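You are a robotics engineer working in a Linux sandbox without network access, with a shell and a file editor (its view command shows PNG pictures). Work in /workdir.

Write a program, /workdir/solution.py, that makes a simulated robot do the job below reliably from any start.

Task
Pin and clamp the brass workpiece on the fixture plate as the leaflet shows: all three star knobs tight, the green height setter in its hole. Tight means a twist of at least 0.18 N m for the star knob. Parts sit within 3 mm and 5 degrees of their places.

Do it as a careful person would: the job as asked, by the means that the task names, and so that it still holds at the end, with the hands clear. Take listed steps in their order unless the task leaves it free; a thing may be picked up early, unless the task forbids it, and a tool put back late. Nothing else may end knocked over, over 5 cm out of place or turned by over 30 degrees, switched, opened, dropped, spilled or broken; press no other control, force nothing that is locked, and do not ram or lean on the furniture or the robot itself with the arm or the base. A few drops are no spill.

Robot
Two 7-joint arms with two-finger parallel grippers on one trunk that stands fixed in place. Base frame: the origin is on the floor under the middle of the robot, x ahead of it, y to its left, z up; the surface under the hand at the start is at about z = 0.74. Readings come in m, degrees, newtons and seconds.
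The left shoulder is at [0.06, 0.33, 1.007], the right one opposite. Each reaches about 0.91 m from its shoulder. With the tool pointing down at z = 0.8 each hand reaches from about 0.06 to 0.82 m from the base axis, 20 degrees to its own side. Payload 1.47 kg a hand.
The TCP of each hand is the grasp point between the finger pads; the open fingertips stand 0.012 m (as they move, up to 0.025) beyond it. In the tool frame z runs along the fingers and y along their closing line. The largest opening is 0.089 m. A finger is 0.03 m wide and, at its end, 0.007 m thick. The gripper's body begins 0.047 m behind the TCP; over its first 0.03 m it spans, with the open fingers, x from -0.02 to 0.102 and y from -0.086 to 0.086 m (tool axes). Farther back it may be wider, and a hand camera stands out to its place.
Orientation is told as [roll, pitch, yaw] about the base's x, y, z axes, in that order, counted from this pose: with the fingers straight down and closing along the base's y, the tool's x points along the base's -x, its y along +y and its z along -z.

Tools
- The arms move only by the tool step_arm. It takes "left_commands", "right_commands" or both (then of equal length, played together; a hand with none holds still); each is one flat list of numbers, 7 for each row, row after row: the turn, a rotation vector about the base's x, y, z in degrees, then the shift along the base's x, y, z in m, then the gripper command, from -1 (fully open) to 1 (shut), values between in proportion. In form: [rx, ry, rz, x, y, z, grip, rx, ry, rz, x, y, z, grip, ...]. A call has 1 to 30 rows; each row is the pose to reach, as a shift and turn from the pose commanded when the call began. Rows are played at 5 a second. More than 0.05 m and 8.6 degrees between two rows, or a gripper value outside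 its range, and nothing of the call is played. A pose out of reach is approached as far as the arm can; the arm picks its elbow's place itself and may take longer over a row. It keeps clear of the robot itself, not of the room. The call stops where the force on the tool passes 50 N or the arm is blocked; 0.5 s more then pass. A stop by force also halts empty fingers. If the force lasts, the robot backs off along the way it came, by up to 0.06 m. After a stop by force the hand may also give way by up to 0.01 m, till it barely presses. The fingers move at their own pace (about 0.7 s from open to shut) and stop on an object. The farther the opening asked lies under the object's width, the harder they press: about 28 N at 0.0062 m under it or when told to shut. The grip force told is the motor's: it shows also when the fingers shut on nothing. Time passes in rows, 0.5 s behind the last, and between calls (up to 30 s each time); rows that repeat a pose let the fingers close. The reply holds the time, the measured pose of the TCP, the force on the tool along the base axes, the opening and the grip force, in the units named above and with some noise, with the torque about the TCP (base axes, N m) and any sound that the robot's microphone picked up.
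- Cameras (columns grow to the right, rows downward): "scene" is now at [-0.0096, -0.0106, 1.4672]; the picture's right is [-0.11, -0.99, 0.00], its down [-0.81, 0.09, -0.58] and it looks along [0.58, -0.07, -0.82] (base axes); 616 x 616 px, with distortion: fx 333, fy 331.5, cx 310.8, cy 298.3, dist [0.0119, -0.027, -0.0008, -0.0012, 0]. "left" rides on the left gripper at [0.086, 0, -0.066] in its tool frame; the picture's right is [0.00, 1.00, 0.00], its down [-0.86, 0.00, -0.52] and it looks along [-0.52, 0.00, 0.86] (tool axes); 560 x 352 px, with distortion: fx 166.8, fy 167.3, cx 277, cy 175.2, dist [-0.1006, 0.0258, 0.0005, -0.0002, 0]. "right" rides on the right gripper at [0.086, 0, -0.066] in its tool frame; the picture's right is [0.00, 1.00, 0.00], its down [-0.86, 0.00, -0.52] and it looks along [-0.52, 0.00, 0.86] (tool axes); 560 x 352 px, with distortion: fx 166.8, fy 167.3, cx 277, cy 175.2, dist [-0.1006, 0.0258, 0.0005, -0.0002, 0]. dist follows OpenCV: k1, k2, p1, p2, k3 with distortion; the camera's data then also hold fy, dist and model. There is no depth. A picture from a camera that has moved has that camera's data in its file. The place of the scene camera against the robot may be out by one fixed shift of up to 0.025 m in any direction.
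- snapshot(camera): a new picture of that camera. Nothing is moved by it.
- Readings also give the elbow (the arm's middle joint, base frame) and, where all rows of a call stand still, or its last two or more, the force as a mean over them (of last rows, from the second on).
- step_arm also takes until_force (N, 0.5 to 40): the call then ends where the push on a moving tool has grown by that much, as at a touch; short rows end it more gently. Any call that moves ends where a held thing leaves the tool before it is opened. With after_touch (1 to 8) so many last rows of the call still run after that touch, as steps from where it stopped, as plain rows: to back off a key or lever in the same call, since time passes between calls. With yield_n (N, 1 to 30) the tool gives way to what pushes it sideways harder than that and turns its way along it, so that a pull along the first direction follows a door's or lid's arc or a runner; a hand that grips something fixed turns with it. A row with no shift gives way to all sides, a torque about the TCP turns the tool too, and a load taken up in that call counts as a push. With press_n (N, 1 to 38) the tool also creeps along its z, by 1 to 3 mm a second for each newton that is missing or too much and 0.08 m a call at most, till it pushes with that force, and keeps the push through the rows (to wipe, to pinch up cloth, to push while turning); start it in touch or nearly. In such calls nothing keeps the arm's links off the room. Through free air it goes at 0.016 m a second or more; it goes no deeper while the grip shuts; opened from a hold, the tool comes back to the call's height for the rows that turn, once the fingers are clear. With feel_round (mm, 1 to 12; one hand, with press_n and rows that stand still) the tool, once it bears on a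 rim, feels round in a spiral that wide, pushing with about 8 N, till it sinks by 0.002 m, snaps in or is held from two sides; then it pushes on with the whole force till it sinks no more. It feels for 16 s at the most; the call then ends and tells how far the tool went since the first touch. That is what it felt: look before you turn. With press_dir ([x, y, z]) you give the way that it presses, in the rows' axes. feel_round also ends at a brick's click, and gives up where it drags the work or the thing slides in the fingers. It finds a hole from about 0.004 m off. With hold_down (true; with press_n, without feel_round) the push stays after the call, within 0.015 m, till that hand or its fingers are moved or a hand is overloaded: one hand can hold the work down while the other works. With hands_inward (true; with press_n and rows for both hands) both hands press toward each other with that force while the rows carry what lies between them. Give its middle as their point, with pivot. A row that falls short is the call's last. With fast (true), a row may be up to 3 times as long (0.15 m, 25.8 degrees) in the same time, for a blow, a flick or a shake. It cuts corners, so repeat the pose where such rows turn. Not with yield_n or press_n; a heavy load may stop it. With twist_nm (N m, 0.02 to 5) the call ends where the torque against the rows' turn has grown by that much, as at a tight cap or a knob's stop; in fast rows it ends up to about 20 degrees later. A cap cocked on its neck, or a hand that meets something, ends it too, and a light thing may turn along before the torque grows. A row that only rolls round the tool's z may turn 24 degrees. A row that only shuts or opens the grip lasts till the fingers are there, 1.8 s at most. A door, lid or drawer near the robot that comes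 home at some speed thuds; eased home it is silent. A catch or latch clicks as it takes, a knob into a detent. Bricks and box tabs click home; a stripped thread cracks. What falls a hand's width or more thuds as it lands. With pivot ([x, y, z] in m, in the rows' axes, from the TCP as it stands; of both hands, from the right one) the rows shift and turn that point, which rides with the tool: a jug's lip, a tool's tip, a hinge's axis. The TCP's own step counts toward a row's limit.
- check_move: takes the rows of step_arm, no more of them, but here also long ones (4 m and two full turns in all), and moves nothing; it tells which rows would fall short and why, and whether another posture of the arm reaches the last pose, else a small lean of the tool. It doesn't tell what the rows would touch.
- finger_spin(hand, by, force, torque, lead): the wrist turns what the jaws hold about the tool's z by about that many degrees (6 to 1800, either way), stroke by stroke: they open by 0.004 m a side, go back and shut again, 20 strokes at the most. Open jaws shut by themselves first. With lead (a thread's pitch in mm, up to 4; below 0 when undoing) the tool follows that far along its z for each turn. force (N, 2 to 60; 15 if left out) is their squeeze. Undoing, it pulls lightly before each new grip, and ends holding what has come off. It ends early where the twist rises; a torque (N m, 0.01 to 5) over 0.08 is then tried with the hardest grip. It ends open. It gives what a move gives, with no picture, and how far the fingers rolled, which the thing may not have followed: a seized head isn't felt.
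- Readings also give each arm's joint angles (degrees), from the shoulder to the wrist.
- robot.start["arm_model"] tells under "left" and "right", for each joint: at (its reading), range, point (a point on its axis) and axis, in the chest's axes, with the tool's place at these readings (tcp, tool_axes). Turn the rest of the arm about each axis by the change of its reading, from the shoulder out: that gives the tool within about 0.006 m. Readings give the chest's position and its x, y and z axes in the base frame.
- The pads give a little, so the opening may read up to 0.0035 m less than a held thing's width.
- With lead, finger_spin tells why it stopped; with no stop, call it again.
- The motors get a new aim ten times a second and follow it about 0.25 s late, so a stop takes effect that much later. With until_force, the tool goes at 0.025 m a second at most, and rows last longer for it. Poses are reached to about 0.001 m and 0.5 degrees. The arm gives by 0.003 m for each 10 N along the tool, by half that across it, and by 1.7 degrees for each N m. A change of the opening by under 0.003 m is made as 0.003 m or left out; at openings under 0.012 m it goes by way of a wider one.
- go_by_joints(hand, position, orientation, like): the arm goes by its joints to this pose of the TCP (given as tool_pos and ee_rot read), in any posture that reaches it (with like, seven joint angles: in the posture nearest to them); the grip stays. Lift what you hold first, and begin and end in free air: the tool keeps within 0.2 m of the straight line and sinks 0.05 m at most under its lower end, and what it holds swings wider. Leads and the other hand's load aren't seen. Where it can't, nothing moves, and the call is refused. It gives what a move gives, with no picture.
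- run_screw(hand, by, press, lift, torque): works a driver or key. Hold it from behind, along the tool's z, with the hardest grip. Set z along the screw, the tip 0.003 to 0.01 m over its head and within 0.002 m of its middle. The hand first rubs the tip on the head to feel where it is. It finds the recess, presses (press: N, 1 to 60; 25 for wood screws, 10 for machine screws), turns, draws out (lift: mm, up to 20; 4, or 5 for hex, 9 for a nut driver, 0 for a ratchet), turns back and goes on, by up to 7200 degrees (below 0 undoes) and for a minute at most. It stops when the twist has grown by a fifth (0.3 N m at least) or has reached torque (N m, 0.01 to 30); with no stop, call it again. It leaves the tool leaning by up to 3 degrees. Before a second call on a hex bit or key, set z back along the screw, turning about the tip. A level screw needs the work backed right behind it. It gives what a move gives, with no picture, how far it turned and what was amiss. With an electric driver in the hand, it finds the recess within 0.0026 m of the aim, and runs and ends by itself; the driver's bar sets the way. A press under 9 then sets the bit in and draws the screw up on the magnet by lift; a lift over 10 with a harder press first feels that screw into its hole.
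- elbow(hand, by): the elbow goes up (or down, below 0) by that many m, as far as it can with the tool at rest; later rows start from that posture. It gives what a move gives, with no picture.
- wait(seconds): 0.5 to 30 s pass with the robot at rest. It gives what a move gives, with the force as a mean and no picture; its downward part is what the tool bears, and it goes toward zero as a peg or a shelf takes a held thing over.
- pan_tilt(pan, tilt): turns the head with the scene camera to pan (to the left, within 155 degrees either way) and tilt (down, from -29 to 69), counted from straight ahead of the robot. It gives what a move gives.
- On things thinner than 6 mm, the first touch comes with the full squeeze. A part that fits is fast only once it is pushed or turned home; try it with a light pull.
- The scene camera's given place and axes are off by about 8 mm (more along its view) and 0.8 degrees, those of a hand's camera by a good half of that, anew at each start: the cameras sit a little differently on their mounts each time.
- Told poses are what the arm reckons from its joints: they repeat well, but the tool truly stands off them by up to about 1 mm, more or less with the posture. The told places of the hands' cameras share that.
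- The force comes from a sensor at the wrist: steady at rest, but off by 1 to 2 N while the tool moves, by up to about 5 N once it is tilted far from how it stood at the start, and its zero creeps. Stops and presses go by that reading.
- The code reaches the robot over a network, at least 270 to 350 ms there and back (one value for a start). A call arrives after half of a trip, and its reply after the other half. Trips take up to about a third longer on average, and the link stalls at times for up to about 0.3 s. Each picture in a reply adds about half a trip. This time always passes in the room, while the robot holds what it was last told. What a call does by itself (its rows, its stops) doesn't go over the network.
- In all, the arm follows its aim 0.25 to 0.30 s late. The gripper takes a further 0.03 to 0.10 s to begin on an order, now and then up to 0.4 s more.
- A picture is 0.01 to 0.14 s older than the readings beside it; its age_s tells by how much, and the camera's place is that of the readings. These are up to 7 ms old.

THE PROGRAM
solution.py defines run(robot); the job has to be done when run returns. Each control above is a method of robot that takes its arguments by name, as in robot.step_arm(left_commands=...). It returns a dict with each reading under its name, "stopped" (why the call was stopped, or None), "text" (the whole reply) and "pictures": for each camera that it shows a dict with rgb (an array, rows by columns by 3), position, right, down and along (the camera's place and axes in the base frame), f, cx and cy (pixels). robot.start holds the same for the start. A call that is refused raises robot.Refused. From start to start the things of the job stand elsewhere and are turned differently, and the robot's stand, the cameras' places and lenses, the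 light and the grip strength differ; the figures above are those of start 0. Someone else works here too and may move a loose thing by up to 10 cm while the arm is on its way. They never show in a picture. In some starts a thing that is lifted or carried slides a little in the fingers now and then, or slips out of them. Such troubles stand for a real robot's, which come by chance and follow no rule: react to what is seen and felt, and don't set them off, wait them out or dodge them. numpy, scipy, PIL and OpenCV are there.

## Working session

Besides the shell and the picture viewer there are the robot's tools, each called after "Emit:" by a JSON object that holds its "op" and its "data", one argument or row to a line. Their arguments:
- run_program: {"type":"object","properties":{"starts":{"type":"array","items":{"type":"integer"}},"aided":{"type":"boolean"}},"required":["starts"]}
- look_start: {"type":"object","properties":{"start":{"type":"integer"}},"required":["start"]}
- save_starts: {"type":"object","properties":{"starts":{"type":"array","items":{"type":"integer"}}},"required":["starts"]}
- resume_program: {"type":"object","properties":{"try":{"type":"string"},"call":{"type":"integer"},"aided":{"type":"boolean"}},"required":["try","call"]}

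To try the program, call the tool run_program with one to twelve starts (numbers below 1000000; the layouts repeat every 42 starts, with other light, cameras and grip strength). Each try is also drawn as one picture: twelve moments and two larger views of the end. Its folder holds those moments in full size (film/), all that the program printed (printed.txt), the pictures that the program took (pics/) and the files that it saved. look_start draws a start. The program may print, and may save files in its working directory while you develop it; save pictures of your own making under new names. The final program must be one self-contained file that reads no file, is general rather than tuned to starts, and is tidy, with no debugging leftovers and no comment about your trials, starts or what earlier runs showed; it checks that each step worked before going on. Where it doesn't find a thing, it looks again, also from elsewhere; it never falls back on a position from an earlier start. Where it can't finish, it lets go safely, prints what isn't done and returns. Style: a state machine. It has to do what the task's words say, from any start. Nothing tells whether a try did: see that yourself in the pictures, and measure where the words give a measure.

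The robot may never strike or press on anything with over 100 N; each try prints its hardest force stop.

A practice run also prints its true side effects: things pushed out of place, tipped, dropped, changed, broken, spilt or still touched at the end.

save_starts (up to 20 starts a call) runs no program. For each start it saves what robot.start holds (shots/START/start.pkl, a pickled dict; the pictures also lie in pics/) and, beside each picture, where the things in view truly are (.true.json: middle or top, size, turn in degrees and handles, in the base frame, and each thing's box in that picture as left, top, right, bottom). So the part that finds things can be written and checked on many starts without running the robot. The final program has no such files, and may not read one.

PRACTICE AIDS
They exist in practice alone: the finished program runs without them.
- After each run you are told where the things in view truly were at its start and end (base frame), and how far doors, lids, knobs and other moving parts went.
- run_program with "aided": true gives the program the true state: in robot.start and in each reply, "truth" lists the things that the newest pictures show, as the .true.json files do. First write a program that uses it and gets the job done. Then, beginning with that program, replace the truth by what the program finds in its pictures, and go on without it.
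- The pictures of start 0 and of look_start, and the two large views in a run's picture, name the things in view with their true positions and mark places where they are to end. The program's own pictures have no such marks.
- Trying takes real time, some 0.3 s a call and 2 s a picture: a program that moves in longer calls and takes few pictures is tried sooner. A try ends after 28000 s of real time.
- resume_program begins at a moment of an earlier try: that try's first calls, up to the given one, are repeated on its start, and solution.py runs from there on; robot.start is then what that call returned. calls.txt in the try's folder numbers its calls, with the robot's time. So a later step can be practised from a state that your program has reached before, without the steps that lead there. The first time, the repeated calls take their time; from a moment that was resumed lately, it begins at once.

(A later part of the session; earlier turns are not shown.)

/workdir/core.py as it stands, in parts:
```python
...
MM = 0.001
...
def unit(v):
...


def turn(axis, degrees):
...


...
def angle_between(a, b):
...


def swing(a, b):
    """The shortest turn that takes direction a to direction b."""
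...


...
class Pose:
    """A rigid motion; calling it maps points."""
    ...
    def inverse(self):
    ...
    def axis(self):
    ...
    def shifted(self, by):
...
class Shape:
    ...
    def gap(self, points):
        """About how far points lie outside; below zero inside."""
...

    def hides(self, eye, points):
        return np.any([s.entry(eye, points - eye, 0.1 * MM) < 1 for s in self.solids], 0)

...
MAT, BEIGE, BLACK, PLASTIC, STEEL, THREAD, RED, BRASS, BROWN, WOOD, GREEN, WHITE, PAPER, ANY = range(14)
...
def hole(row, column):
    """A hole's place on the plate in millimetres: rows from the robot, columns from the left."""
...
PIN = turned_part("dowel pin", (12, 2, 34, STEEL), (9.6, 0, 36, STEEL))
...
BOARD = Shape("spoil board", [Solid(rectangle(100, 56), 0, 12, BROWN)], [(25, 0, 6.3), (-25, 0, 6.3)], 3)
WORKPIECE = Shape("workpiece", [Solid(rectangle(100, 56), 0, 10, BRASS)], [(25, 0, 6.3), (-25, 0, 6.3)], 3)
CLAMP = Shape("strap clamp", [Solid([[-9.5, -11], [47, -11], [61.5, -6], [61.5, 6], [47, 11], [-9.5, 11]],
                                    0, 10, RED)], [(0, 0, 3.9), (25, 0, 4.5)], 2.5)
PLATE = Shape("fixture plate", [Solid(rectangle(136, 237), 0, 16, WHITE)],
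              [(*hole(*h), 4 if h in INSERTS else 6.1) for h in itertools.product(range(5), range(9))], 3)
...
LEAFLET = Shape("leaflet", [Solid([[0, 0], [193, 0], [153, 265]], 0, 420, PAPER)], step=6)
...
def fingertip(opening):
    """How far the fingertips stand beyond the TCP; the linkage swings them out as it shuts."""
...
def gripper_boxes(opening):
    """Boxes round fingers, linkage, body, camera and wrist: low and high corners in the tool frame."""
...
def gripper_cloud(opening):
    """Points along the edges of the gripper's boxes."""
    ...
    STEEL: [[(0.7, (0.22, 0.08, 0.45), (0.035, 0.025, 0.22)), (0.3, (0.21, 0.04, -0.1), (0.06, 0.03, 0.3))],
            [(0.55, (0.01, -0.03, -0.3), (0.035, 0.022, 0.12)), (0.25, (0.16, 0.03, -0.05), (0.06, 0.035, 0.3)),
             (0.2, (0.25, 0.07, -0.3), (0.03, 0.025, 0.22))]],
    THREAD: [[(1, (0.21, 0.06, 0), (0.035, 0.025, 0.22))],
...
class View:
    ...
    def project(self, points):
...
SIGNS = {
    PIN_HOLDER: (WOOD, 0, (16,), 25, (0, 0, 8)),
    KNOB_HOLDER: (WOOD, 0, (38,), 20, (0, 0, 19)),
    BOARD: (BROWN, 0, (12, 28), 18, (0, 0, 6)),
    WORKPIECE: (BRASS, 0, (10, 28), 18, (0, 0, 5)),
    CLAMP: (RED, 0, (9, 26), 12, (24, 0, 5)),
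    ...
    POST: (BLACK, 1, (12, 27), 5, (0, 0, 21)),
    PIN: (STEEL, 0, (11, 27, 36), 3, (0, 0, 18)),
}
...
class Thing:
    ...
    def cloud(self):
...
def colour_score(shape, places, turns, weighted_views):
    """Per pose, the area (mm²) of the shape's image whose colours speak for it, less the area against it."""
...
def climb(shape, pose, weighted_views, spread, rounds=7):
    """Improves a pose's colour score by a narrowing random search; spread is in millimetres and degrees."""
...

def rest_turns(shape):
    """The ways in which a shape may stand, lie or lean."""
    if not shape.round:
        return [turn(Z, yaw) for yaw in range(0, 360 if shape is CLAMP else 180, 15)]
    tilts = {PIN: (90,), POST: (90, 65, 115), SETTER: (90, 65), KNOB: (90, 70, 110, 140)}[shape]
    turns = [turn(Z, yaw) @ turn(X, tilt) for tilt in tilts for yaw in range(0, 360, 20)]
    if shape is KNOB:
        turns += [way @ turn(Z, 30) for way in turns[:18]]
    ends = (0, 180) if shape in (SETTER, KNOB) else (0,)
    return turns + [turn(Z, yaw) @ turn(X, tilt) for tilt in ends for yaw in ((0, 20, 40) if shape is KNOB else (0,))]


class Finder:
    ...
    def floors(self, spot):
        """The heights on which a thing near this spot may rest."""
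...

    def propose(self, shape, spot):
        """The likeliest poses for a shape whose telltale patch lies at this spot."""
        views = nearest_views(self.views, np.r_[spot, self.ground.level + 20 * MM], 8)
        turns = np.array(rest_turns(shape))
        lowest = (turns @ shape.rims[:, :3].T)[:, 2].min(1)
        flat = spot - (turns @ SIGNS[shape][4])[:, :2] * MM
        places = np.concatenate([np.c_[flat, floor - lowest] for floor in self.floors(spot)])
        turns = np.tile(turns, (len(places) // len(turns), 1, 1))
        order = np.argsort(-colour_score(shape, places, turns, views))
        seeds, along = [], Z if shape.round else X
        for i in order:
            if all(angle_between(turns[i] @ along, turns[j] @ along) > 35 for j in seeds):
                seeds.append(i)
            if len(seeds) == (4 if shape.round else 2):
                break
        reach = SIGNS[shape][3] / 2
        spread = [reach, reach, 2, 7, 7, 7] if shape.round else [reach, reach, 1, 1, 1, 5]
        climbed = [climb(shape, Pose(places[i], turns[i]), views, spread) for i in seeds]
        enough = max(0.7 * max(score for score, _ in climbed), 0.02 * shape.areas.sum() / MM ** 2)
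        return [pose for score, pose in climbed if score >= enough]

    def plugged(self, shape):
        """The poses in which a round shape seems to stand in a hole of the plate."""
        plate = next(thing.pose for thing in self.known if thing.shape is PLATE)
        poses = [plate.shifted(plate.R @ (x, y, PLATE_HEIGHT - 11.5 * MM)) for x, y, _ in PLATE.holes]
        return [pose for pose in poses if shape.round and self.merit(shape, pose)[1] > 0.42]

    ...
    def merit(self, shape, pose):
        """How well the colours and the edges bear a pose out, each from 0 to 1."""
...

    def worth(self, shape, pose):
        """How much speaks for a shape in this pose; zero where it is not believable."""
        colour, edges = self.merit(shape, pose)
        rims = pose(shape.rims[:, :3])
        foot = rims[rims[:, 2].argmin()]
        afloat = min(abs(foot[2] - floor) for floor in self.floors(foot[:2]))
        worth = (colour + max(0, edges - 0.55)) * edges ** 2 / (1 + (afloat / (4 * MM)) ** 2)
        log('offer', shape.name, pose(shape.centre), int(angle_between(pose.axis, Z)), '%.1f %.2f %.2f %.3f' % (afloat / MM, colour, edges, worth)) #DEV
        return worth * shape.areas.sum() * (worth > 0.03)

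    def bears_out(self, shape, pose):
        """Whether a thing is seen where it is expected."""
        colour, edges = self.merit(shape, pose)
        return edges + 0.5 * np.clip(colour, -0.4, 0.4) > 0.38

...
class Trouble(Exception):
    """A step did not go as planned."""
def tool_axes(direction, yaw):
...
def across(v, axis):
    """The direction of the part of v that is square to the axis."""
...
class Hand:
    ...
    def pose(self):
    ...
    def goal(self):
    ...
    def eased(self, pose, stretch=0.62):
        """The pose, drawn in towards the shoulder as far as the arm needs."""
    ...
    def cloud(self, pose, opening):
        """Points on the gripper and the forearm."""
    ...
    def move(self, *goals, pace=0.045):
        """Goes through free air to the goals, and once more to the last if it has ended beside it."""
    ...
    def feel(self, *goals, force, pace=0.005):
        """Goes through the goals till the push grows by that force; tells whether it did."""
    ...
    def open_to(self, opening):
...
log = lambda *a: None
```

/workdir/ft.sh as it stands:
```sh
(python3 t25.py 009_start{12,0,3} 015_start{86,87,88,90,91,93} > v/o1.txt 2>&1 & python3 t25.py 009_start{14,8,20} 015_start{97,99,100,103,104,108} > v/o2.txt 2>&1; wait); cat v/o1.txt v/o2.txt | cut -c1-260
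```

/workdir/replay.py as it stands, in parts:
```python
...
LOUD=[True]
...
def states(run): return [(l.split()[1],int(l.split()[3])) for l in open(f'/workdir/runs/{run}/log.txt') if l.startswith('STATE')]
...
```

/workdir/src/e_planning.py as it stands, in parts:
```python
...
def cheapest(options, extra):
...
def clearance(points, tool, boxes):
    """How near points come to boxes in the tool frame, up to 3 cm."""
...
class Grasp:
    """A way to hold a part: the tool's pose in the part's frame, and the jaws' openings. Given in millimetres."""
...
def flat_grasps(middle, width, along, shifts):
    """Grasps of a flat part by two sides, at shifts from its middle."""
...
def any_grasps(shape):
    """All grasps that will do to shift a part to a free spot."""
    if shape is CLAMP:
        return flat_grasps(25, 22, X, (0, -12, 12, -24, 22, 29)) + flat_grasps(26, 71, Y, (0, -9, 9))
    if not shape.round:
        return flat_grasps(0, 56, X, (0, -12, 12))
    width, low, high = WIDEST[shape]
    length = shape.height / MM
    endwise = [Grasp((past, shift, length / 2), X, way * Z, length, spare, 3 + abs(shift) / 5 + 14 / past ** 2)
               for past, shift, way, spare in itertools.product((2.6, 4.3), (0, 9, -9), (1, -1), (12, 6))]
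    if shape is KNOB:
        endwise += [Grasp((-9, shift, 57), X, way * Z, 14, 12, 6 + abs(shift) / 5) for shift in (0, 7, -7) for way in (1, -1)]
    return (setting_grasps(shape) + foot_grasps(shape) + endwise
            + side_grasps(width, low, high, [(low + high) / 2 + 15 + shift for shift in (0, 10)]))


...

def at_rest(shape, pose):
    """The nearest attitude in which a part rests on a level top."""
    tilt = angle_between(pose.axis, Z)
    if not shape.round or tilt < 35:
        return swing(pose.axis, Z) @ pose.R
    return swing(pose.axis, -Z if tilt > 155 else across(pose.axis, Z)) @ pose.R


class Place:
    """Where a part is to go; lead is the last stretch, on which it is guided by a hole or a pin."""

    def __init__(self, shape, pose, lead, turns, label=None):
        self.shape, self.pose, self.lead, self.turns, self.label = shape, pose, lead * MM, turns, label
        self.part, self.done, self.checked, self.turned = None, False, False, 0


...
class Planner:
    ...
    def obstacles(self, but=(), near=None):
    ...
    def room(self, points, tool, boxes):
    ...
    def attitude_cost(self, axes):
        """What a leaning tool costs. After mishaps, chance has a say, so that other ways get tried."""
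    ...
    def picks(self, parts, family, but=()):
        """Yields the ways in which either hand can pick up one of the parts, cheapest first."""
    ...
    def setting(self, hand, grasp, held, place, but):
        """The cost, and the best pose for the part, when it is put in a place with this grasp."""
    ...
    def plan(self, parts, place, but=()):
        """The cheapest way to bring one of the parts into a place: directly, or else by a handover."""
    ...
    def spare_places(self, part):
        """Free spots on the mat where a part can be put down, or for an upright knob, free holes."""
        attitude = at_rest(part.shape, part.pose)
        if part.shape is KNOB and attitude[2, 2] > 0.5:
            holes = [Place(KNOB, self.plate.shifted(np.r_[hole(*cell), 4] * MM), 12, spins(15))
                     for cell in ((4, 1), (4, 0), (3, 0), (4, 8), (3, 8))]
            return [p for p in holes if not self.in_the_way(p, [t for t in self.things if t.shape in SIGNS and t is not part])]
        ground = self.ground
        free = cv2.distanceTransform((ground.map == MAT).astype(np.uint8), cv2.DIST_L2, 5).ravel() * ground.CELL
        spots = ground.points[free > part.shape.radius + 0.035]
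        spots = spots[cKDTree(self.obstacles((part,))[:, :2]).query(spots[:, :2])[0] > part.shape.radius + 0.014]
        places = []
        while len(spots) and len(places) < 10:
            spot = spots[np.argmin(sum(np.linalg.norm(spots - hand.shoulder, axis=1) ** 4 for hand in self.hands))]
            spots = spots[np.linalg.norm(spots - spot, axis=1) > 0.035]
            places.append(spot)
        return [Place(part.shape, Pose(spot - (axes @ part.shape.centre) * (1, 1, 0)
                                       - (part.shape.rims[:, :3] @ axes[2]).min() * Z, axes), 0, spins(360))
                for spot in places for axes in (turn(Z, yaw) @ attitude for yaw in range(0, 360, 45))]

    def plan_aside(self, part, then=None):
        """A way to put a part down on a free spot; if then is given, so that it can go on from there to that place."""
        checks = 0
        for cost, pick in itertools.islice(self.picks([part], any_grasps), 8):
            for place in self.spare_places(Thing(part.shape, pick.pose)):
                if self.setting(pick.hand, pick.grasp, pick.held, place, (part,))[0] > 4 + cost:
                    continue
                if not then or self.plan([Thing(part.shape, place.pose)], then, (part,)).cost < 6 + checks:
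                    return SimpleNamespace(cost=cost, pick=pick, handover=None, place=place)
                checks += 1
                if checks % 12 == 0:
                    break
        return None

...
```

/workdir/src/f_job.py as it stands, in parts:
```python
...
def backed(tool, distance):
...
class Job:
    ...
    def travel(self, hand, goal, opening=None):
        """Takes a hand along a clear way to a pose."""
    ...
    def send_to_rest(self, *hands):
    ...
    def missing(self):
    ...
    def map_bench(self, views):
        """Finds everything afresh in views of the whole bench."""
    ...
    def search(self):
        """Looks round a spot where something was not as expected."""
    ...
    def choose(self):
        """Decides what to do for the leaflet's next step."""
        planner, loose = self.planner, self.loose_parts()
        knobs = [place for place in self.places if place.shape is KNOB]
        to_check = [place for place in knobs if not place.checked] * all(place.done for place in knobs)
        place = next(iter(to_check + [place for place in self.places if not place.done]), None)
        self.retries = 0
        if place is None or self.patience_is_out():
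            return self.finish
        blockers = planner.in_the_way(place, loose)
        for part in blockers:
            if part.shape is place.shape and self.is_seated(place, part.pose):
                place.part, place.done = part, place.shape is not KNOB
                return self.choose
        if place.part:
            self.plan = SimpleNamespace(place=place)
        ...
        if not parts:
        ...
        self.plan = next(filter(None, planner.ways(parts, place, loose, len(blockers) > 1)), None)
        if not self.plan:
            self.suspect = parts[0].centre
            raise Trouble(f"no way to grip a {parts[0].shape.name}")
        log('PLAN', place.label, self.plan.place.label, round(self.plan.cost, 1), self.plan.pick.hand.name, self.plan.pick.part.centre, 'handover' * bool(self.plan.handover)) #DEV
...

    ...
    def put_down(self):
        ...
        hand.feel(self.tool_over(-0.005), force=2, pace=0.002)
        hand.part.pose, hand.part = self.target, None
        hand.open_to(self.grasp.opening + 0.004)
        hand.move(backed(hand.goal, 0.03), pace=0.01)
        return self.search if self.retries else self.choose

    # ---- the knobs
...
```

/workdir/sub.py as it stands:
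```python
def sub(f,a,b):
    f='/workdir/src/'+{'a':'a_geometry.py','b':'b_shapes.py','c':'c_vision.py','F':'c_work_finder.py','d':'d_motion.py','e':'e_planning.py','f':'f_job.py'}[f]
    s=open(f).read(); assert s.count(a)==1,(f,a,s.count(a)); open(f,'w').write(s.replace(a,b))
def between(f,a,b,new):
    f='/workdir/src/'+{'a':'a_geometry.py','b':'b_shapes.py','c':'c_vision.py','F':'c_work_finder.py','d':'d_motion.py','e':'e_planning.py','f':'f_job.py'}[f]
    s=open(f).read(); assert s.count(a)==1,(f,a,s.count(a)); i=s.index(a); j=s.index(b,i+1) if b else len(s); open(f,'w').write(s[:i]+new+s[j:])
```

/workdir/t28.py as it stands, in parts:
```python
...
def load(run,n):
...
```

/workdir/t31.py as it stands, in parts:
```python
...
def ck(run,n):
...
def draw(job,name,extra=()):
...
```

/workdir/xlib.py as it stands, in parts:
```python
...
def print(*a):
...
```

```bash
cd /workdir && python3 - <<'E'
from sub import *
sub('F','PIN: (STEEL, 0, (11, 27, 36), 3','PIN: (STEEL, 0, (11, 25, 36, 47), 3')
sub('a','''    def hides(self, eye, points):''','''    def buries(self, points):
        """Which points lie well inside, and in no hole."""
        in_hole = np.linalg.norm(points[:, None, :2] - self.holes[:, :2], axis=-1) < self.holes[:, 2] + 2.5 * MM
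        return (self.gap(points) < -2 * MM) & ~in_hole.any(1)

    def hides(self, eye, points):''')
between('F','''    def worth(self, shape, pose):''','''    def bears_out(self''','''    def worth(self, shape, pose):
        """How much speaks for a shape in this pose; zero where it is not believable."""
        points, centre = pose(shape.cloud), pose(shape.centre)
        if any(t.shape.buries(t.pose.inverse(points)).mean() > 0.12 or np.linalg.norm(t.centre - centre) < 4 * MM
               for t in self.known if t.shape is not LEAFLET and t.shape is not PLATE or t.shape is PLATE):
            return 0
        colour, edges = self.merit(shape, pose)
        foot = points[points[:, 2].argmin()]
        afloat = min(abs(foot[2] - floor) for floor in self.floors(foot[:2]) + self.floors(centre[:2]))
        worth = (colour + max(0, edges - 0.55)) * edges ** 2 / (1 + (afloat / (4 * MM)) ** 2)
        log('offer', shape.name, pose(shape.centre), int(angle_between(pose.axis, Z)), '%.1f %.2f %.2f %.3f' % (afloat / MM, colour, edges, worth)) #DEV
        return worth * shape.areas.sum() * (worth > 0.03)

''')
sub('F','''        if any(t.shape.buries(t.pose.inverse(points)).mean() > 0.12 or np.linalg.norm(t.centre - centre) < 4 * MM
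               for t in self.known if t.shape is not LEAFLET and t.shape is not PLATE or t.shape is PLATE):
''','''        if any(t.shape.buries(t.pose.inverse(points)).mean() > 0.12 or (t.shape is shape and np.linalg.norm(t.centre - centre) < 7 * MM)
               for t in self.known if t.shape is not LEAFLET):
''')
between('F','''def rest_turns(shape):''','''    tilts = {PIN''','''def rest_turns(shape):
    """The ways in which a shape may stand, lie or lean."""
    if not shape.round:
        tips = [(X, 0)] + [(axis, tilt) for axis in (X, Y) for tilt in (20, -20, 40, -40) if shape in (BOARD, WORKPIECE, CLAMP)]
        tips += [(X, 65), (X, -65), (X, 90)] * (shape is CLAMP)
        return [turn(Z, yaw) @ turn(*tip) for tip in tips for yaw in range(0, 360 if shape is CLAMP else 180, 15)]
''')
between('F','''        order = np.argsort(-colour_score(shape, places, turns, views))''','''    def plugged(self''','''        order = np.argsort(-colour_score(shape, places, turns, views))
        along, reach = Z if shape.round else X, SIGNS[shape][3] / 2
        level = (turns[order, 2, 2] > 0.999) & (not shape.round)
        climbed = []
        for group, spread in ((order[level], [reach, reach, 1, 1, 1, 5]), (order[~level], [reach, reach, 2, 7, 7, 7])):
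            seeds = []
            for i in group:
                if len(seeds) < (4 if shape.round else 2) and all(angle_between(turns[i] @ along, turns[j] @ along) > 35 for j in seeds):
                    seeds.append(i)
            climbed += [climb(shape, Pose(places[i], turns[i]), views, spread) for i in seeds]
        enough = max(0.7 * max(score for score, _ in climbed), 0.02 * shape.areas.sum() / MM ** 2)
        standing = [Pose((*spot, floor)) for floor in self.floors(spot)[1:2] if shape is PIN]
        return [pose for score, pose in climbed if score >= enough] + standing

''')
E
cat > t33.py <<'E'
from t28 import *
LOUD[0]='-v' in sys.argv
C=[(157,156,(0.552,-0.057,0.762)),(157,63,(0.552,-0.057,0.762)),(157,168,(0.552,-0.057,0.762)),(161,94,(0.557,0.02,0.774)),(161,108,(0.557,0.02,0.774)),(223,94,(0.515,0.126,0.774)),(223,105,(0.515,0.126,0.774)),(213,455,(0.593,-0.185,0.767)),(213,467,(0.593,-0.185,0.767)),(160,184,(0.541,-0.033,0.768))]
for run,n,c in C:
    if len(sys.argv)>1 and sys.argv[1][0]!='-' and str(n) not in sys.argv: continue
    job,name,V=load(run,n); t0=time.process_time(); old=list(job.planner.things)
    if name=='search':
        job.tour=lambda *a:V; job.search()
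    else: job.map_bench(V)
    print(run,n,name,'missing',job.missing(),[(t.shape.name,t.centre.round(3),int(angle_between(t.pose.axis,Z))) for t in job.planner.things if t.shape in SIGNS and np.linalg.norm(t.centre-c)<0.025],'%.0fs'%(time.process_time()-t0),flush=True)
E
python3 t33.py
```

```text
157 156 search missing 1 [] 3s
157 63 search missing 1 [] 3s
157 168 survey missing 1 [] 39s
161 94 search missing 0 [('dowel pin', array([0.558, 0.019, 0.774]), 0)] 4s
161 108 survey missing 1 [] 41s
223 94 search missing 0 [('dowel pin', array([0.516, 0.126, 0.774]), 0)] 3s
223 105 survey missing 0 [('dowel pin', array([0.516, 0.126, 0.774]), 0)] 42s
213 455 search missing 0 [('strap clamp', array([ 0.593, -0.185,  0.766]), 90)] 2s
213 467 survey missing 0 [('strap clamp', array([ 0.593, -0.185,  0.767]), 90)] 26s
160 184 search missing 1 [('dowel pin', array([ 0.54 , -0.037,  0.766]), 90)] 4s
```

```bash
cd /workdir && python3 t33.py -v 156 63 184 | grep -E "offer dowel|search"; python3 - <<'E'
from t28 import *
rows=[]
for run,n,c in [(160,184,(0.535,-0.038,0.765))]:
    job,name,V=load(run,n); ims=[]
    for v in V:
        p=v.project(np.array(c)); k=4.0
        ims.append(cv2.warpAffine(v.rgb,np.array([[k,0,140-k*p[0]],[0,k,140-k*p[1]]]),(280,280),flags=cv2.INTER_CUBIC))
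    rows.append(np.hstack(ims))
cv2.imwrite('/workdir/v/a.png',np.vstack(rows)[...,::-1])
E
```

```text
offer dowel pin [ 0.5403 -0.0629  0.7425] 73 7.2 0.19 0.30 0.004
offer dowel pin [ 0.5364 -0.0572  0.7546] 20 3.4 0.18 0.32 0.010
offer dowel pin [ 0.5626 -0.0508  0.7734] 0 0.1 -0.35 0.35 -0.042
offer dowel pin [0.5296 0.0826 0.7669] 0 0.5 -0.45 0.17 -0.013
offer dowel pin [0.4709 0.0779 0.7659] 0 1.5 -0.34 0.10 -0.003
157 156 search missing 1 [] 3s
offer dowel pin [ 0.5472 -0.0536  0.7724] 0 1.0 -0.26 0.29 -0.021
offer dowel pin [ 0.5625 -0.0505  0.7743] 0 0.8 -0.39 0.34 -0.042
offer dowel pin [0.4612 0.0838 0.7682] 0 0.7 -0.44 0.14 -0.008
157 63 search missing 1 [] 3s
offer dowel pin [ 0.5429 -0.0569  0.7691] 0 4.3 -0.21 0.26 -0.007
offer dowel pin [0.5581 0.0186 0.7745] 0 0.5 0.04 0.68 0.078
offer dowel pin [0.5943 0.0129 0.7726] 0 1.3 -0.25 0.51 -0.059
offer dowel pin [ 0.5577 -0.1344  0.7731] 0 0.8 -0.58 0.09 -0.005
offer dowel pin [ 0.5855 -0.1341  0.7727] 0 1.2 -0.43 0.12 -0.005
161 94 search missing 0 [('dowel pin', array([0.558, 0.019, 0.774]), 0)] 3s
offer dowel pin [ 0.7125 -0.2786  0.7447] 91 1.7 0.34 0.20 0.011
offer dowel pin [ 0.713  -0.2777  0.7424] 94 4.7 0.34 0.23 0.008
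offer dowel pin [ 0.7126 -0.278   0.744 ] 91 2.2 0.35 0.21 0.012
offer dowel pin [ 0.7127 -0.2796  0.7442] 81 4.0 0.35 0.22 0.009
offer dowel pin [ 0.7129 -0.2765  0.794 ] 0 2.0 -0.34 0.12 -0.004
offer dowel pin [ 0.7127 -0.2908  0.7434] 85 3.7 0.41 0.20 0.009
offer dowel pin [ 0.713  -0.2909  0.7423] 94 4.7 0.37 0.22 0.008
offer dowel pin [ 0.7128 -0.2925  0.7434] 98 4.9 0.38 0.23 0.008
offer dowel pin [ 0.7127 -0.2909  0.7428] 88 3.6 0.39 0.20 0.009
offer dowel pin [ 0.7128 -0.2909  0.7939] 0 2.0 -0.35 0.12 -0.004
offer dowel pin [ 0.713  -0.2306  0.743 ] 90 3.0 0.21 0.24 0.008
offer dowel pin [ 0.713  -0.2306  0.7429] 89 3.2 0.21 0.24 0.007
offer dowel pin [ 0.7108 -0.2296  0.743 ] 100 5.7 0.17 0.08 0.000
offer dowel pin [ 0.7115 -0.2266  0.7448] 84 2.7 0.16 0.14 0.002
offer dowel pin [ 0.713  -0.2265  0.7937] 0 2.2 -0.44 0.13 -0.006
offer dowel pin [ 0.7123 -0.2535  0.7405] 112 11.0 0.23 0.18 0.001
offer dowel pin [ 0.7129 -0.2522  0.7432] 92 3.6 0.19 0.24 0.006
offer dowel pin [ 0.7127 -0.2542  0.7414] 94 5.7 0.23 0.15 0.002
offer dowel pin [ 0.713  -0.2524  0.7425] 95 5.0 0.21 0.23 0.004
offer dowel pin [0.5692 0.0137 0.7636] 0 0.7 -0.32 0.44 -0.060
offer dowel pin [ 0.3835 -0.069   0.7688] 0 0.7 -0.12 0.31 -0.011
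offer dowel pin [0.516  0.1262 0.7743] 0 0.2 0.01 0.74 0.112
offer dowel pin [0.6415 0.0358 0.7732] 0 0.8 -0.26 0.30 -0.022
offer dowel pin [ 0.4469 -0.039   0.767 ] 0 1.0 -0.21 0.14 -0.004
offer dowel pin [0.5182 0.1145 0.7613] 0 1.7 -0.27 0.44 -0.046
223 94 search missing 0 [('dowel pin', array([0.516, 0.126, 0.774]), 0)] 3s
offer dowel pin [ 0.6631 -0.2484  0.7417] 109 9.2 0.28 0.22 0.002
offer dowel pin [ 0.6636 -0.2478  0.7433] 96 4.5 0.31 0.22 0.007
offer dowel pin [ 0.6638 -0.2491  0.7425] 87 4.2 0.31 0.24 0.008
offer dowel pin [ 0.6634 -0.2462  0.7419] 103 7.8 0.31 0.22 0.003
offer dowel pin [ 0.6635 -0.2479  0.7935] 0 2.5 -0.38 0.12 -0.004
offer dowel pin [ 0.6637 -0.2288  0.7433] 87 3.4 0.25 0.22 0.007
offer dowel pin [ 0.6638 -0.2299  0.7426] 91 3.9 0.26 0.23 0.007
offer dowel pin [ 0.6634 -0.2242  0.743 ] 99 5.6 0.25 0.21 0.004
offer dowel pin [ 0.6635 -0.2269  0.7413] 91 5.1 0.26 0.21 0.004
offer dowel pin [ 0.6634 -0.2263  0.7936] 0 2.4 -0.39 0.12 -0.004
offer dowel pin [0.5162 0.1262 0.7744] 0 0.4 -0.07 0.77 0.086
offer dowel pin [ 0.6623 -0.1868  0.7392] 112 12.6 0.17 0.14 0.000
offer dowel pin [ 0.6599 -0.1845  0.7427] 86 4.3 0.15 0.05 0.000
offer dowel pin [ 0.6631 -0.1865  0.741 ] 95 6.4 0.14 0.21 0.002
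offer dowel pin [ 0.6634 -0.1845  0.7937] 0 2.3 -0.46 0.14 -0.007
213 455 search missing 0 [('strap clamp', array([ 0.593, -0.185,  0.766]), 90)] 2s
offer dowel pin [ 0.5441 -0.0226  0.7755] 0 1.0 -0.32 0.38 -0.043
offer dowel pin [ 0.5396 -0.0369  0.7662] 89 3.6 0.28 0.47 0.034
offer dowel pin [ 0.5399 -0.0368  0.7663] 90 3.7 0.29 0.48 0.036
offer dowel pin [ 0.5387 -0.042   0.7737] 0 0.8 -0.20 0.33 -0.021
offer dowel pin [0.5168 0.0605 0.7772] 0 2.7 -0.53 0.13 -0.007
offer dowel pin [ 0.5327 -0.1815  0.7749] 0 0.4 -0.75 0.12 -0.011
offer dowel pin [ 0.511  -0.1824  0.7745] 0 0.1 -0.77 0.12 -0.012
offer dowel pin [0.5505 0.0608 0.7736] 11 1.5 -0.43 0.22 -0.018
offer dowel pin [ 0.5179 -0.0352  0.764 ] 0 0.4 -0.38 0.47 -0.081
160 184 search missing 1 [('dowel pin', array([ 0.54 , -0.037,  0.766]), 90)] 4s
```

View /workdir/v/a.png

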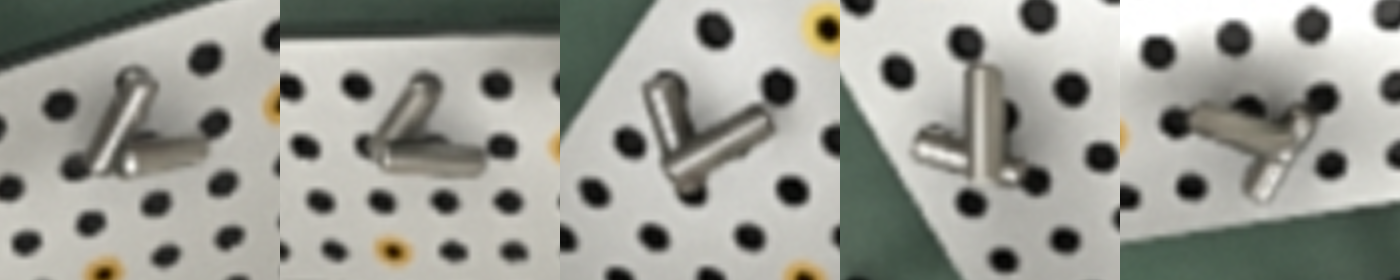

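```bash
cd /workdir && cp -r src v/src_before_B && python3 - <<'E'
from sub import *
sub('c','''            [(0.55, (0.01, -0.03, -0.3), (0.035, 0.022, 0.12)), (0.25, (0.16, 0.03, -0.05), (0.06, 0.035, 0.3)),
             (0.2, (0.25, 0.07, -0.3), (0.03, 0.025, 0.22))]],''','''            [(0.45, (0.01, -0.03, -0.3), (0.035, 0.022, 0.12)), (0.2, (0.16, 0.03, -0.05), (0.06, 0.035, 0.3)),
             (0.15, (0.25, 0.07, -0.3), (0.03, 0.025, 0.22)), (0.2, (0.22, 0.07, 0.05), (0.03, 0.02, 0.18))]],''')
sub('F','''                if len(seeds) < (4 if shape.round else 2) and all(angle_between(turns[i] @ along, turns[j] @ along) > 35 for j in seeds):
                    seeds.append(i)
''','''                if (len(seeds) < (4 if shape.round else 2) and all(angle_between(turns[i] @ along, turns[j] @ along) > 35 for j in seeds)
                        and self.has_room(shape, Pose(places[i], turns[i]), 0.2)):
                    seeds.append(i)
''')
sub('F','enough = max(0.7 * max(score for score, _ in climbed), 0.02 * shape.areas.sum() / MM ** 2)','enough = max([0.7 * score for score, _ in climbed] + [0.02 * shape.areas.sum() / MM ** 2])')
between('F','''        points, centre = pose(shape.cloud), pose(shape.centre)
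''','''        colour, edges = self.merit(shape, pose)
        foot''','''        if not self.has_room(shape, pose, 0.12):
            return 0
        points, centre = pose(shape.cloud), pose(shape.centre)
''')
sub('F','''    def propose(self, shape, spot):''','''    def has_room(self, shape, pose, share):
        """Whether a shape in this pose is no double of a known thing, and lies inside none by more than a share."""
        points, centre = pose(shape.cloud[::5]), pose(shape.centre)
        return not any(t.shape.buries(t.pose.inverse(points)).mean() > share or (t.shape is shape and way < 7 * MM)
                       for t in self.known for way in [np.linalg.norm(t.centre - centre)]
                       if t.shape is not LEAFLET and way < t.shape.radius + shape.radius)

    def propose(self, shape, spot):''')
E
python3 t33.py -v 156 63 | grep -E "offer dowel|search"; python3 t33.py 94 108 168
```

```text
offer dowel pin [ 0.5395 -0.0637  0.7419] 77 5.7 0.16 0.29 0.005
offer dowel pin [ 0.5379 -0.0615  0.7476] 11 10.5 0.18 0.34 0.003
offer dowel pin [ 0.5522 -0.0556  0.7618] 95 1.3 0.25 0.51 0.060
offer dowel pin [ 0.5522 -0.0556  0.7618] 84 1.1 0.28 0.52 0.068
offer dowel pin [ 0.5626 -0.0508  0.7734] 0 0.1 -0.22 0.35 -0.027
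offer dowel pin [0.5296 0.0826 0.7669] 0 0.5 -0.45 0.17 -0.013
offer dowel pin [0.4709 0.0779 0.7659] 0 1.5 -0.34 0.10 -0.003
157 156 search missing 0 [('dowel pin', array([ 0.552, -0.056,  0.762]), 84)] 3s
offer dowel pin [ 0.5398 -0.06    0.7489] 0 7.5 0.16 0.37 0.005
offer dowel pin [ 0.5472 -0.0536  0.7724] 0 1.0 -0.19 0.29 -0.015
offer dowel pin [ 0.552  -0.0549  0.7632] 77 1.5 0.17 0.54 0.042
offer dowel pin [ 0.5519 -0.0557  0.7622] 95 0.9 0.18 0.53 0.047
offer dowel pin [ 0.5529 -0.0531  0.7591] 94 3.6 0.18 0.36 0.013
offer dowel pin [ 0.5625 -0.0505  0.7743] 0 0.8 -0.27 0.34 -0.029
offer dowel pin [0.4612 0.0838 0.7682] 0 0.7 -0.44 0.14 -0.008
157 63 search missing 0 [('dowel pin', array([ 0.552, -0.056,  0.762]), 95)] 3s
offer dowel pin [ 0.5499 -0.0563  0.7604] 83 2.9 0.26 0.47 0.037
offer dowel pin [ 0.5483 -0.0572  0.7598] 83 2.5 0.25 0.40 0.029
offer dowel pin [ 0.5429 -0.0569  0.7691] 0 4.3 -0.15 0.26 -0.005
offer dowel pin [0.5582 0.0186 0.7744] 0 0.5 0.13 0.68 0.122
offer dowel pin [0.5581 0.0186 0.7745] 0 0.5 0.15 0.68 0.129
offer dowel pin [0.5943 0.0129 0.7726] 0 1.3 -0.14 0.51 -0.034
offer dowel pin [ 0.5577 -0.1344  0.7731] 0 0.8 -0.57 0.09 -0.004
offer dowel pin [ 0.5855 -0.1341  0.7727] 0 1.2 -0.42 0.12 -0.005
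161 94 search missing 0 [('dowel pin', array([0.558, 0.019, 0.774]), 0)] 3s
offer dowel pin [ 0.7127 -0.2788  0.7435] 87 3.2 0.35 0.20 0.009
offer dowel pin [ 0.713  -0.2781  0.7425] 94 4.6 0.33 0.23 0.007
offer dowel pin [ 0.7129 -0.2775  0.7433] 88 2.9 0.32 0.16 0.006
offer dowel pin [ 0.7127 -0.2796  0.7442] 81 4.0 0.35 0.22 0.009
offer dowel pin [ 0.7129 -0.2765  0.794 ] 0 2.0 -0.34 0.12 -0.004
offer dowel pin [ 0.7127 -0.2908  0.7436] 86 3.2 0.41 0.19 0.009
offer dowel pin [ 0.7132 -0.2903  0.742 ] 92 4.6 0.40 0.25 0.011
offer dowel pin [ 0.7127 -0.292   0.7437] 96 3.8 0.40 0.21 0.010
offer dowel pin [ 0.7128 -0.2909  0.7428] 85 4.5 0.39 0.18 0.006
offer dowel pin [ 0.7128 -0.2909  0.7939] 0 2.0 -0.35 0.12 -0.004
offer dowel pin [ 0.713  -0.2306  0.743 ] 90 3.0 0.21 0.24 0.008
offer dowel pin [ 0.713  -0.2313  0.7427] 87 3.8 0.21 0.23 0.006
offer dowel pin [ 0.7108 -0.2296  0.743 ] 100 5.7 0.17 0.08 0.000
offer dowel pin [ 0.713  -0.2265  0.7937] 0 2.2 -0.44 0.13 -0.006
offer dowel pin [0.5692 0.0137 0.7636] 0 0.7 -0.28 0.44 -0.052
offer dowel pin [ 0.3835 -0.069   0.7688] 0 0.7 -0.10 0.31 -0.009
offer dowel pin [0.516  0.1263 0.7742] 0 0.2 0.21 0.75 0.232
offer dowel pin [0.516  0.1262 0.7743] 0 0.2 0.20 0.74 0.213
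offer dowel pin [0.6415 0.0358 0.7732] 0 0.8 -0.25 0.30 -0.021
offer dowel pin [ 0.4469 -0.039   0.767 ] 0 1.0 -0.21 0.14 -0.004
offer dowel pin [0.5182 0.1145 0.7613] 0 1.7 -0.25 0.44 -0.042
223 94 search missing 0 [('dowel pin', array([0.516, 0.126, 0.774]), 0)] 3s
offer dowel pin [ 0.6632 -0.2479  0.7414] 107 9.1 0.29 0.21 0.002
offer dowel pin [ 0.6635 -0.2487  0.7431] 80 5.4 0.28 0.23 0.005
offer dowel pin [ 0.6638 -0.2487  0.7424] 88 4.1 0.32 0.25 0.010
offer dowel pin [ 0.6633 -0.2466  0.7415] 103 8.0 0.31 0.22 0.003
offer dowel pin [ 0.6635 -0.2479  0.7935] 0 2.5 -0.39 0.12 -0.004
offer dowel pin [ 0.6637 -0.2284  0.7426] 86 4.3 0.25 0.23 0.006
offer dowel pin [ 0.6638 -0.2301  0.7424] 91 4.1 0.26 0.23 0.007
offer dowel pin [ 0.6634 -0.2242  0.743 ] 99 5.6 0.25 0.21 0.004
offer dowel pin [ 0.6634 -0.2263  0.7936] 0 2.4 -0.39 0.12 -0.004
offer dowel pin [0.5162 0.1262 0.7745] 0 0.4 0.06 0.77 0.161
offer dowel pin [0.5162 0.1262 0.7744] 0 0.4 0.07 0.77 0.165
offer dowel pin [ 0.6623 -0.1868  0.7392] 112 12.6 0.17 0.14 0.000
offer dowel pin [ 0.6612 -0.1855  0.7376] 73 12.6 0.14 0.07 0.000
offer dowel pin [ 0.6631 -0.1865  0.741 ] 95 6.4 0.14 0.21 0.002
offer dowel pin [ 0.6634 -0.1845  0.7937] 0 2.3 -0.47 0.14 -0.007
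213 455 search missing 0 [('strap clamp', array([ 0.593, -0.185,  0.766]), 89)] 2s
offer dowel pin [ 0.5414 -0.0326  0.7669] 74 0.3 0.37 0.57 0.128
offer dowel pin [ 0.5414 -0.0327  0.7669] 105 0.3 0.36 0.57 0.123
offer dowel pin [ 0.5441 -0.0226  0.7755] 0 1.0 -0.18 0.38 -0.024
offer dowel pin [ 0.5392 -0.0367  0.763 ] 102 2.9 0.32 0.46 0.045
offer dowel pin [ 0.5395 -0.0367  0.7646] 90 2.0 0.33 0.47 0.057
offer dowel pin [ 0.5411 -0.0383  0.7647] 84 0.7 0.32 0.44 0.060
offer dowel pin [ 0.5387 -0.042   0.7737] 0 0.8 -0.09 0.33 -0.009
offer dowel pin [0.5168 0.0605 0.7772] 0 2.7 -0.53 0.13 -0.007
offer dowel pin [ 0.5327 -0.1815  0.7749] 0 0.4 -0.75 0.12 -0.011
offer dowel pin [ 0.511  -0.1824  0.7745] 0 0.1 -0.76 0.12 -0.012
offer dowel pin [0.5505 0.0608 0.7736] 11 1.5 -0.42 0.22 -0.018
offer dowel pin [ 0.5179 -0.0352  0.764 ] 0 0.4 -0.30 0.47 -0.064
offer dowel pin [ 0.5407 -0.0405  0.7748] 0 0.2 -0.21 0.29 -0.018
160 184 search missing 1 [('dowel pin', array([ 0.541, -0.033,  0.767]), 74)] 4s
157 168 survey missing 0 [('dowel pin', array([ 0.55 , -0.056,  0.76 ]), 83)] 48s
161 94 search missing 0 [('dowel pin', array([0.558, 0.019, 0.774]), 0)] 4s
161 108 survey missing 1 [] 49s
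223 94 search missing 0 [('dowel pin', array([0.516, 0.126, 0.774]), 0)] 4s
```

```bash
cd /workdir && python3 - <<'E'
from sub import *
sub('F','''        standing = [Pose((*spot, floor)) for floor in self.floors(spot)[1:2] if shape is PIN]
        return [pose for score, pose in climbed if score >= enough] + standing
''','''        return [pose for score, pose in climbed if score >= enough]
''')
E
cat > t34.py <<'E'
from t28 import *
import cProfile,pstats
LOUD[0]=False
job,name,V=load(223,105)
cProfile.run('job.map_bench(V)','/tmp/p'); print(job.missing())
pstats.Stats('/tmp/p').sort_stats('cumtime').print_stats(22)
E
python3 t34.py | cut -c1-130 | tail -30
```

```text
         5421159 function calls (5399701 primitive calls) in 35.588 seconds

   Ordered by: cumulative time
   List reduced from 275 to 22 due to restriction <22>

   ncalls  tottime  percall  cumtime  percall filename:lineno(function)
        1    0.000    0.000   35.588   35.588 {built-in method builtins.exec}
        1    0.000    0.000   35.588   35.588 <string>:1(<module>)
        1    0.000    0.000   35.588   35.588 <string>:1758(map_bench)
        8    0.000    0.000   25.857    3.232 <string>:907(find_missing)
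        8    0.001    0.000   25.856    3.232 <string>:881(find)
       33    0.001    0.000   20.130    0.610 <string>:885(add)
     1880    2.478    0.001   14.048    0.007 <string>:720(colour_score)
       32    0.010    0.000   13.977    0.437 <string>:832(propose)
      112    0.198    0.002   12.631    0.113 <string>:736(climb)
    15532    2.113    0.000   11.787    0.001 <string>:376(evidence)
   279111    9.224    0.000    9.224    0.000 {method 'reduce' of 'numpy.ufunc' objects}
    45809    4.106    0.000    5.480    0.000 <string>:389(project)
       66    0.002    0.000    5.374    0.081 <string>:860(settle)
    28016    1.302    0.000    4.985    0.000 <string>:456(shows)
      125    0.312    0.002    4.808    0.038 <string>:488(refine)
       66    0.001    0.000    4.667    0.071 <string>:765(fit)
      780    0.763    0.001    4.610    0.006 <string>:410(cover)
    20465    1.684    0.000    4.446    0.000 <string>:111(entry)
        1    0.000    0.000    4.185    4.185 <string>:960(find_leaflet)
        1    2.579    2.579    3.979    3.979 <string>:677(leaflet)
     5624    0.099    0.000    3.534    0.001 <string>:465(outline)
       60    0.044    0.001    3.528    0.059 <string>:436(clear)
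```

```bash
cd /workdir && (bash ft.sh > v/ft_new.txt 2>&1 &) ; sleep 20; python3 - <<'E'
from sub import *
sub('e','''        return flat_grasps(25, 22, X, (0, -12, 12, -24, 22, 29)) + flat_grasps(26, 71, Y, (0, -9, 9))
''','''        by_faces = [Grasp((25 + shift, -2 * up, 5) * np.array([1, -1, 1]), -up * Y, way * Z, 10, 9, 5 + abs(shift) / 8)
                    for up, way, shift in itertools.product((1, -1), (1, -1), (0, 12, -12, 22, -22))]
        return flat_grasps(25, 22, X, (0, -12, 12, -24, 22, 29)) + flat_grasps(26, 71, Y, (0, -9, 9)) + by_faces
''')
sub('e','Grasp((25 + shift, -2 * up, 5) * np.array([1, -1, 1]), -up * Y','Grasp((25 + shift, 2 * up, 5), -up * Y')
between('e','def at_rest(shape, pose):','class Place:','''def on_edge(part):
    return part.shape is CLAMP and abs(part.pose.R[2, 1]) > 0.7


def at_rest(shape, pose):
    """The nearest attitude in which a part rests on a level top."""
    tilt = angle_between(pose.axis, Z)
    if not shape.round or tilt < 35:
        return swing(pose.axis, Z) @ pose.R
    return swing(pose.axis, -Z if tilt > 155 else across(pose.axis, Z)) @ pose.R


''')
sub('e','''        attitude = at_rest(part.shape, part.pose)
''','''        attitude = turn(X, 56 * np.sign(part.pose.R[2, 1])) if on_edge(part) else at_rest(part.shape, part.pose)
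''')
sub('e','''        """Free spots on the mat where a part can be put down, or for an upright knob, free holes."""''','''        """Free spots on the mat for a part, or free holes for an upright knob. A clamp on edge is to lean and topple."""''')
sub('e','if not then or self.plan([Thing','if not then or on_edge(part) or self.plan([Thing')
sub('f','''        hand.part.pose, hand.part = self.target, None
        hand.open_to(self.grasp.opening + 0.004)
        hand.move(backed(hand.goal, 0.03), pace=0.01)
        return self.search if self.retries else self.choose
''','''        part, part.pose, hand.part = hand.part, self.target, None
        hand.open_to(self.grasp.opening + 0.004)
        hand.move(backed(hand.goal, 0.03), pace=0.01)
        return self.search if self.retries or on_edge(part) else self.choose

    def push(self):
        """Slides a part that cannot be gripped where it lies."""
        hand, start, shift = self.plan.hand, self.plan.start, self.plan.shift
        self.send_to_rest(hand.other)
        self.travel(hand, start.shifted(0.04 * Z), 0)
        if not hand.feel(start, force=5):
            hand.feel(start.shifted(shift), force=12)
        clear = hand.goal.shifted(-3 * MM * unit(shift))
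        hand.move(clear, hand.eased(clear.shifted(0.08 * Z), 0.64), pace=0.01)
        return self.search
''')
between('f','''        if not self.plan:
            self.suspect = parts[0].centre''','''        log('PLAN\'''','''        if not self.plan:
            self.plan, self.suspect = planner.plan_push(parts[0]), parts[0].centre
            if not self.plan:
                raise Trouble(f"no way to grip a {parts[0].shape.name}")
            log('PUSH', parts[0].shape.name, parts[0].centre, self.plan.hand.name, self.plan.start.p, self.plan.shift) #DEV
            return self.push
''')
sub('e','''    def hindrances(self''','''    def plan_push(self, part):
        """A way to slide a part with the shut fingers to where it has more room round it."""
        points, boxes, cloud = self.obstacles((part,), part.centre), gripper_boxes(0), part.cloud
        floor = cloud[:, 2].min()
        walls = points[points[:, 2] > floor + 4 * MM]

        def gap(shift):
            return part.shape.gap(part.pose.shifted(shift).inverse(walls)).min(initial=0.018)

        def stroke_cost(push):
            starts = (push.start.shifted(-back * unit(push.shift)) for back in np.arange(0.01, 0.2, 0.002))
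            push.start = next(pose for pose in starts if clearance(cloud, pose, boxes) > 3 * MM)
            poses = [push.start.shifted(share * push.shift) for share in np.linspace(0, 1, 6)] + [push.start.shifted(0.04 * Z)]
            strain = max(map(push.hand.strain, poses))
            return strain if strain < np.inf and all(self.room(points, pose, boxes) > MM for pose in poses) else np.inf

        options, before = [], gap(0)
        for heading, way in itertools.product(range(0, 360, 15), np.arange(0.02, 0.085, 0.015)):
            ahead, aside, _ = turn(Z, heading).T
            gaps = [gap(share * (way - 4 * MM) * ahead) for share in (0.25, 0.5, 0.75, 1)]
            if min(gaps) < min(before, 0) - MM or gaps[-1] < before + 4 * MM:
                continue
            for hand, lean, yaw, offset in itertools.product(self.hands, (0, 12, 24), (0, 90, 180, 270), (0, 6, -6)):
                axes = tool_axes(turn(np.cross(across(part.centre - hand.shoulder, Z), Z), lean) @ -Z, heading + yaw)
                tips = np.r_[part.centre[:2], floor + (3 + 0.3 * lean) * MM] + offset * MM * aside
                options.append((30 * way - 300 * gaps[-1] + lean / 20 + abs(offset) / 6,
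                                SimpleNamespace(hand=hand, start=Pose(tips - fingertip(0) * axes[:, 2], axes), shift=way * ahead)))
        return cheapest(options, stroke_cost)[1]

    def hindrances(self''')
E
cat > t32.py <<'E'
from t31 import *
ims=[]
for run,n in (('019_start217',318),('019_start211',322)):
    n=[m for s,m in states(run) if s=='choose' and m>=n][0]
    job=ck(run,n); P=job.planner
    t0=time.process_time(); extra=[]
    try: job.choose()
    except Trouble as e: print('TROUBLE',e)
    print('cpu',time.process_time()-t0)
    if job.plan:
        g=gripper_cloud(0.); g=g[g[:,2]>0.005]; extra=[job.plan.start(g),job.plan.start.shifted(job.plan.shift)(g)]
    ims.append(draw(job,'',extra)[150:650,100:700])
from t28 import load
job,name,V=load(213,455); job.tour=lambda *a:V; LOUD[0]=False; job.search(); LOUD[0]=True; job.link.reading['clock']=100
job.choose(); pk=job.plan.pick; print(pk.grasp.width,(pk.pose@pk.held).R.round(2),job.plan.place.pose.p,job.plan.place.pose.R.round(2),(job.plan.place.pose@pk.held).R.round(2))
cv2.imwrite('/workdir/v/a.png',np.hstack(ims))
E
python3 t32.py
```

```text
TROUBLE no way to grip a heel post
cpu 48.469164316
PUSH workpiece [ 0.4639 -0.0583  0.7446] left [ 0.4731 -0.1259  0.7701] [-0.0091  0.0338  0.    ]
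cpu 55.276293955
PUSH strap clamp [ 0.5935 -0.1851  0.7658] left [ 0.5384 -0.1782  0.785 ] [0.065 0.    0.   ]Traceback (most recent call last):
  File "/workdir/t32.py", line 15, in <module>
    job.choose(); pk=job.plan.pick; print(pk.grasp.width,(pk.pose@pk.held).R.round(2),job.plan.place.pose.p,job.plan.place.pose.R.round(2),(job.plan.place.pose@pk.held).R.round(2))
                     ^^^^^^^^^^^^^
AttributeError: 'types.SimpleNamespace' object has no attribute 'pick'
```

View /workdir/v/a.png

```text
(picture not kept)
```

```bash
cd /workdir && cat v/ft_new.txt; pgrep -fa "t25|t32" | head; grep -n "plan_push\|on_edge\|patience_is_out" src/*.py | cut -c1-150
```

```text
009_start12 missing 0   46s
009_start0 missing 0   48s
009_start3 missing 0  LOW l pin 0.10 44s
015_start86 missing 0   51s
015_start87 missing 0  LOW l pin 0.09 47s
015_start88 missing 0 knob [ 0.53 -0.07  0.75] e[-0.  2. -0.] t87/78 w0.08 LOW  knob 0.08 46s
015_start90 missing 0   43s
015_start91 missing 0   46s
015_start93 missing 1   43s
009_start14 missing 0   48s
009_start8 missing 0   44s
009_start20 missing 0   45s
015_start97 missing 0   51s
015_start99 missing 0   43s
015_start100 missing 0   46s
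015_start103 missing 0   46s
015_start104 missing 0   47s
015_start108 missing 0   42s
src/e_planning.py:126:def on_edge(part):
src/e_planning.py:290:        attitude = turn(X, 56 * np.sign(part.pose.R[2, 1])) if on_edge(part) else at_rest(part.shape, part.pose)
src/e_planning.py:315:                if not then or on_edge(part) or self.plan([Thing(part.shape, place.pose)], then, (part,)).cost < 6 + checks:
src/e_planning.py:322:    def plan_push(self, part):
src/f_job.py:99:    def patience_is_out(self):
src/f_job.py:233:        if place is None or self.patience_is_out():
src/f_job.py:249:            self.plan, self.suspect = planner.plan_push(parts[0]), parts[0].centre
src/f_job.py:411:        return self.search if self.retries or on_edge(part) else self.choose
src/f_job.py:507:        if self.retries % 3 == 0 or self.patience_is_out():
```

```bash
cd /workdir && (python3 t25.py -v 015_start93 > v/o93.txt 2>&1 &) ; cat > t35.py <<'E'
from t31 import *
from t28 import load
job,name,V=load(213,455); job.tour=lambda *a:V; LOUD[0]=False; job.search(); LOUD[0]=True; job.link.reading['clock']=100
P=job.planner; t=[t for t in P.things if on_edge(t)][0]; print(t.pose.R.round(2),t.centre)
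pts=P.obstacles((t,),t.centre)
for g in any_grasps(CLAMP)[-20:]:
    tool=t.pose@g.tool
    if tool.axis[2]<-.5: print(round(P.attitude_cost(tool.R),1),round(P.room(pts,tool,g.boxes)/MM,1),[round(h.strain(tool),1) for h in job.hands])
for c,pk in itertools.islice(P.picks([t],any_grasps),3):
    print(c,[round(P.setting(pk.hand,pk.grasp,pk.held,pl,(t,))[0],1) for pl in P.spare_places(t)[:16]])
E
python3 t35.py; sleep 30; grep "thing\|missing" v/o93.txt | cut -c1-80; grep -h "   thing" runs/015_start93/log.txt | head -20 | cut -c1-80
```

```text
[[ 0.97 -0.06  0.22]
 [ 0.22 -0.01 -0.98]
 [ 0.07  1.    0.  ]] [ 0.5935 -0.1851  0.7658]
1.0 -3.8 [inf, np.float64(0.2)]
0.6 -3.3 [inf, np.float64(0.2)]
0.3 -3.8 [inf, np.float64(0.2)]
0.1 -1.1 [inf, np.float64(0.2)]
0.6 -3.0 [inf, np.float64(0.2)]
0.6 -3.8 [inf, inf]
1.2 -3.3 [inf, inf]
1.1 -3.8 [inf, inf]
1.4 -1.1 [inf, inf]
1.1 -3.0 [inf, inf]
   thing leaflet [0.861 0.073 0.873] 89
   thing pin holder [0.613 0.286 0.748] 0
   thing knob holder [ 0.634 -0.21   0.759] 0
   thing spoil board [ 0.786 -0.217  0.746] 0
   thing workpiece [ 0.593 -0.379  0.745] 0
   thing strap clamp [0.7   0.161 0.745] 0
   thing strap clamp [0.428 0.124 0.745] 0
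   thing strap clamp [0.709 0.323 0.746] 4
   thing height setter [ 0.407 -0.003  0.755] 0
   thing star knob [ 0.595 -0.073  0.761] 102
   thing star knob [ 0.655 -0.034  0.758] 95
   thing star knob [ 0.409 -0.092  0.754] 89
   thing heel post [0.709 0.109 0.761] 0
   thing heel post [0.406 0.341 0.761] 0
   thing heel post [0.788 0.357 0.761] 0
   thing dowel pin [0.515 0.196 0.758] 0
   thing leaflet [0.86  0.071 0.873] 90
   thing pin holder [0.613 0.286 0.748] 0
   thing knob holder [ 0.634 -0.209  0.759] 0
   thing spoil board [ 0.786 -0.217  0.746] 0
```

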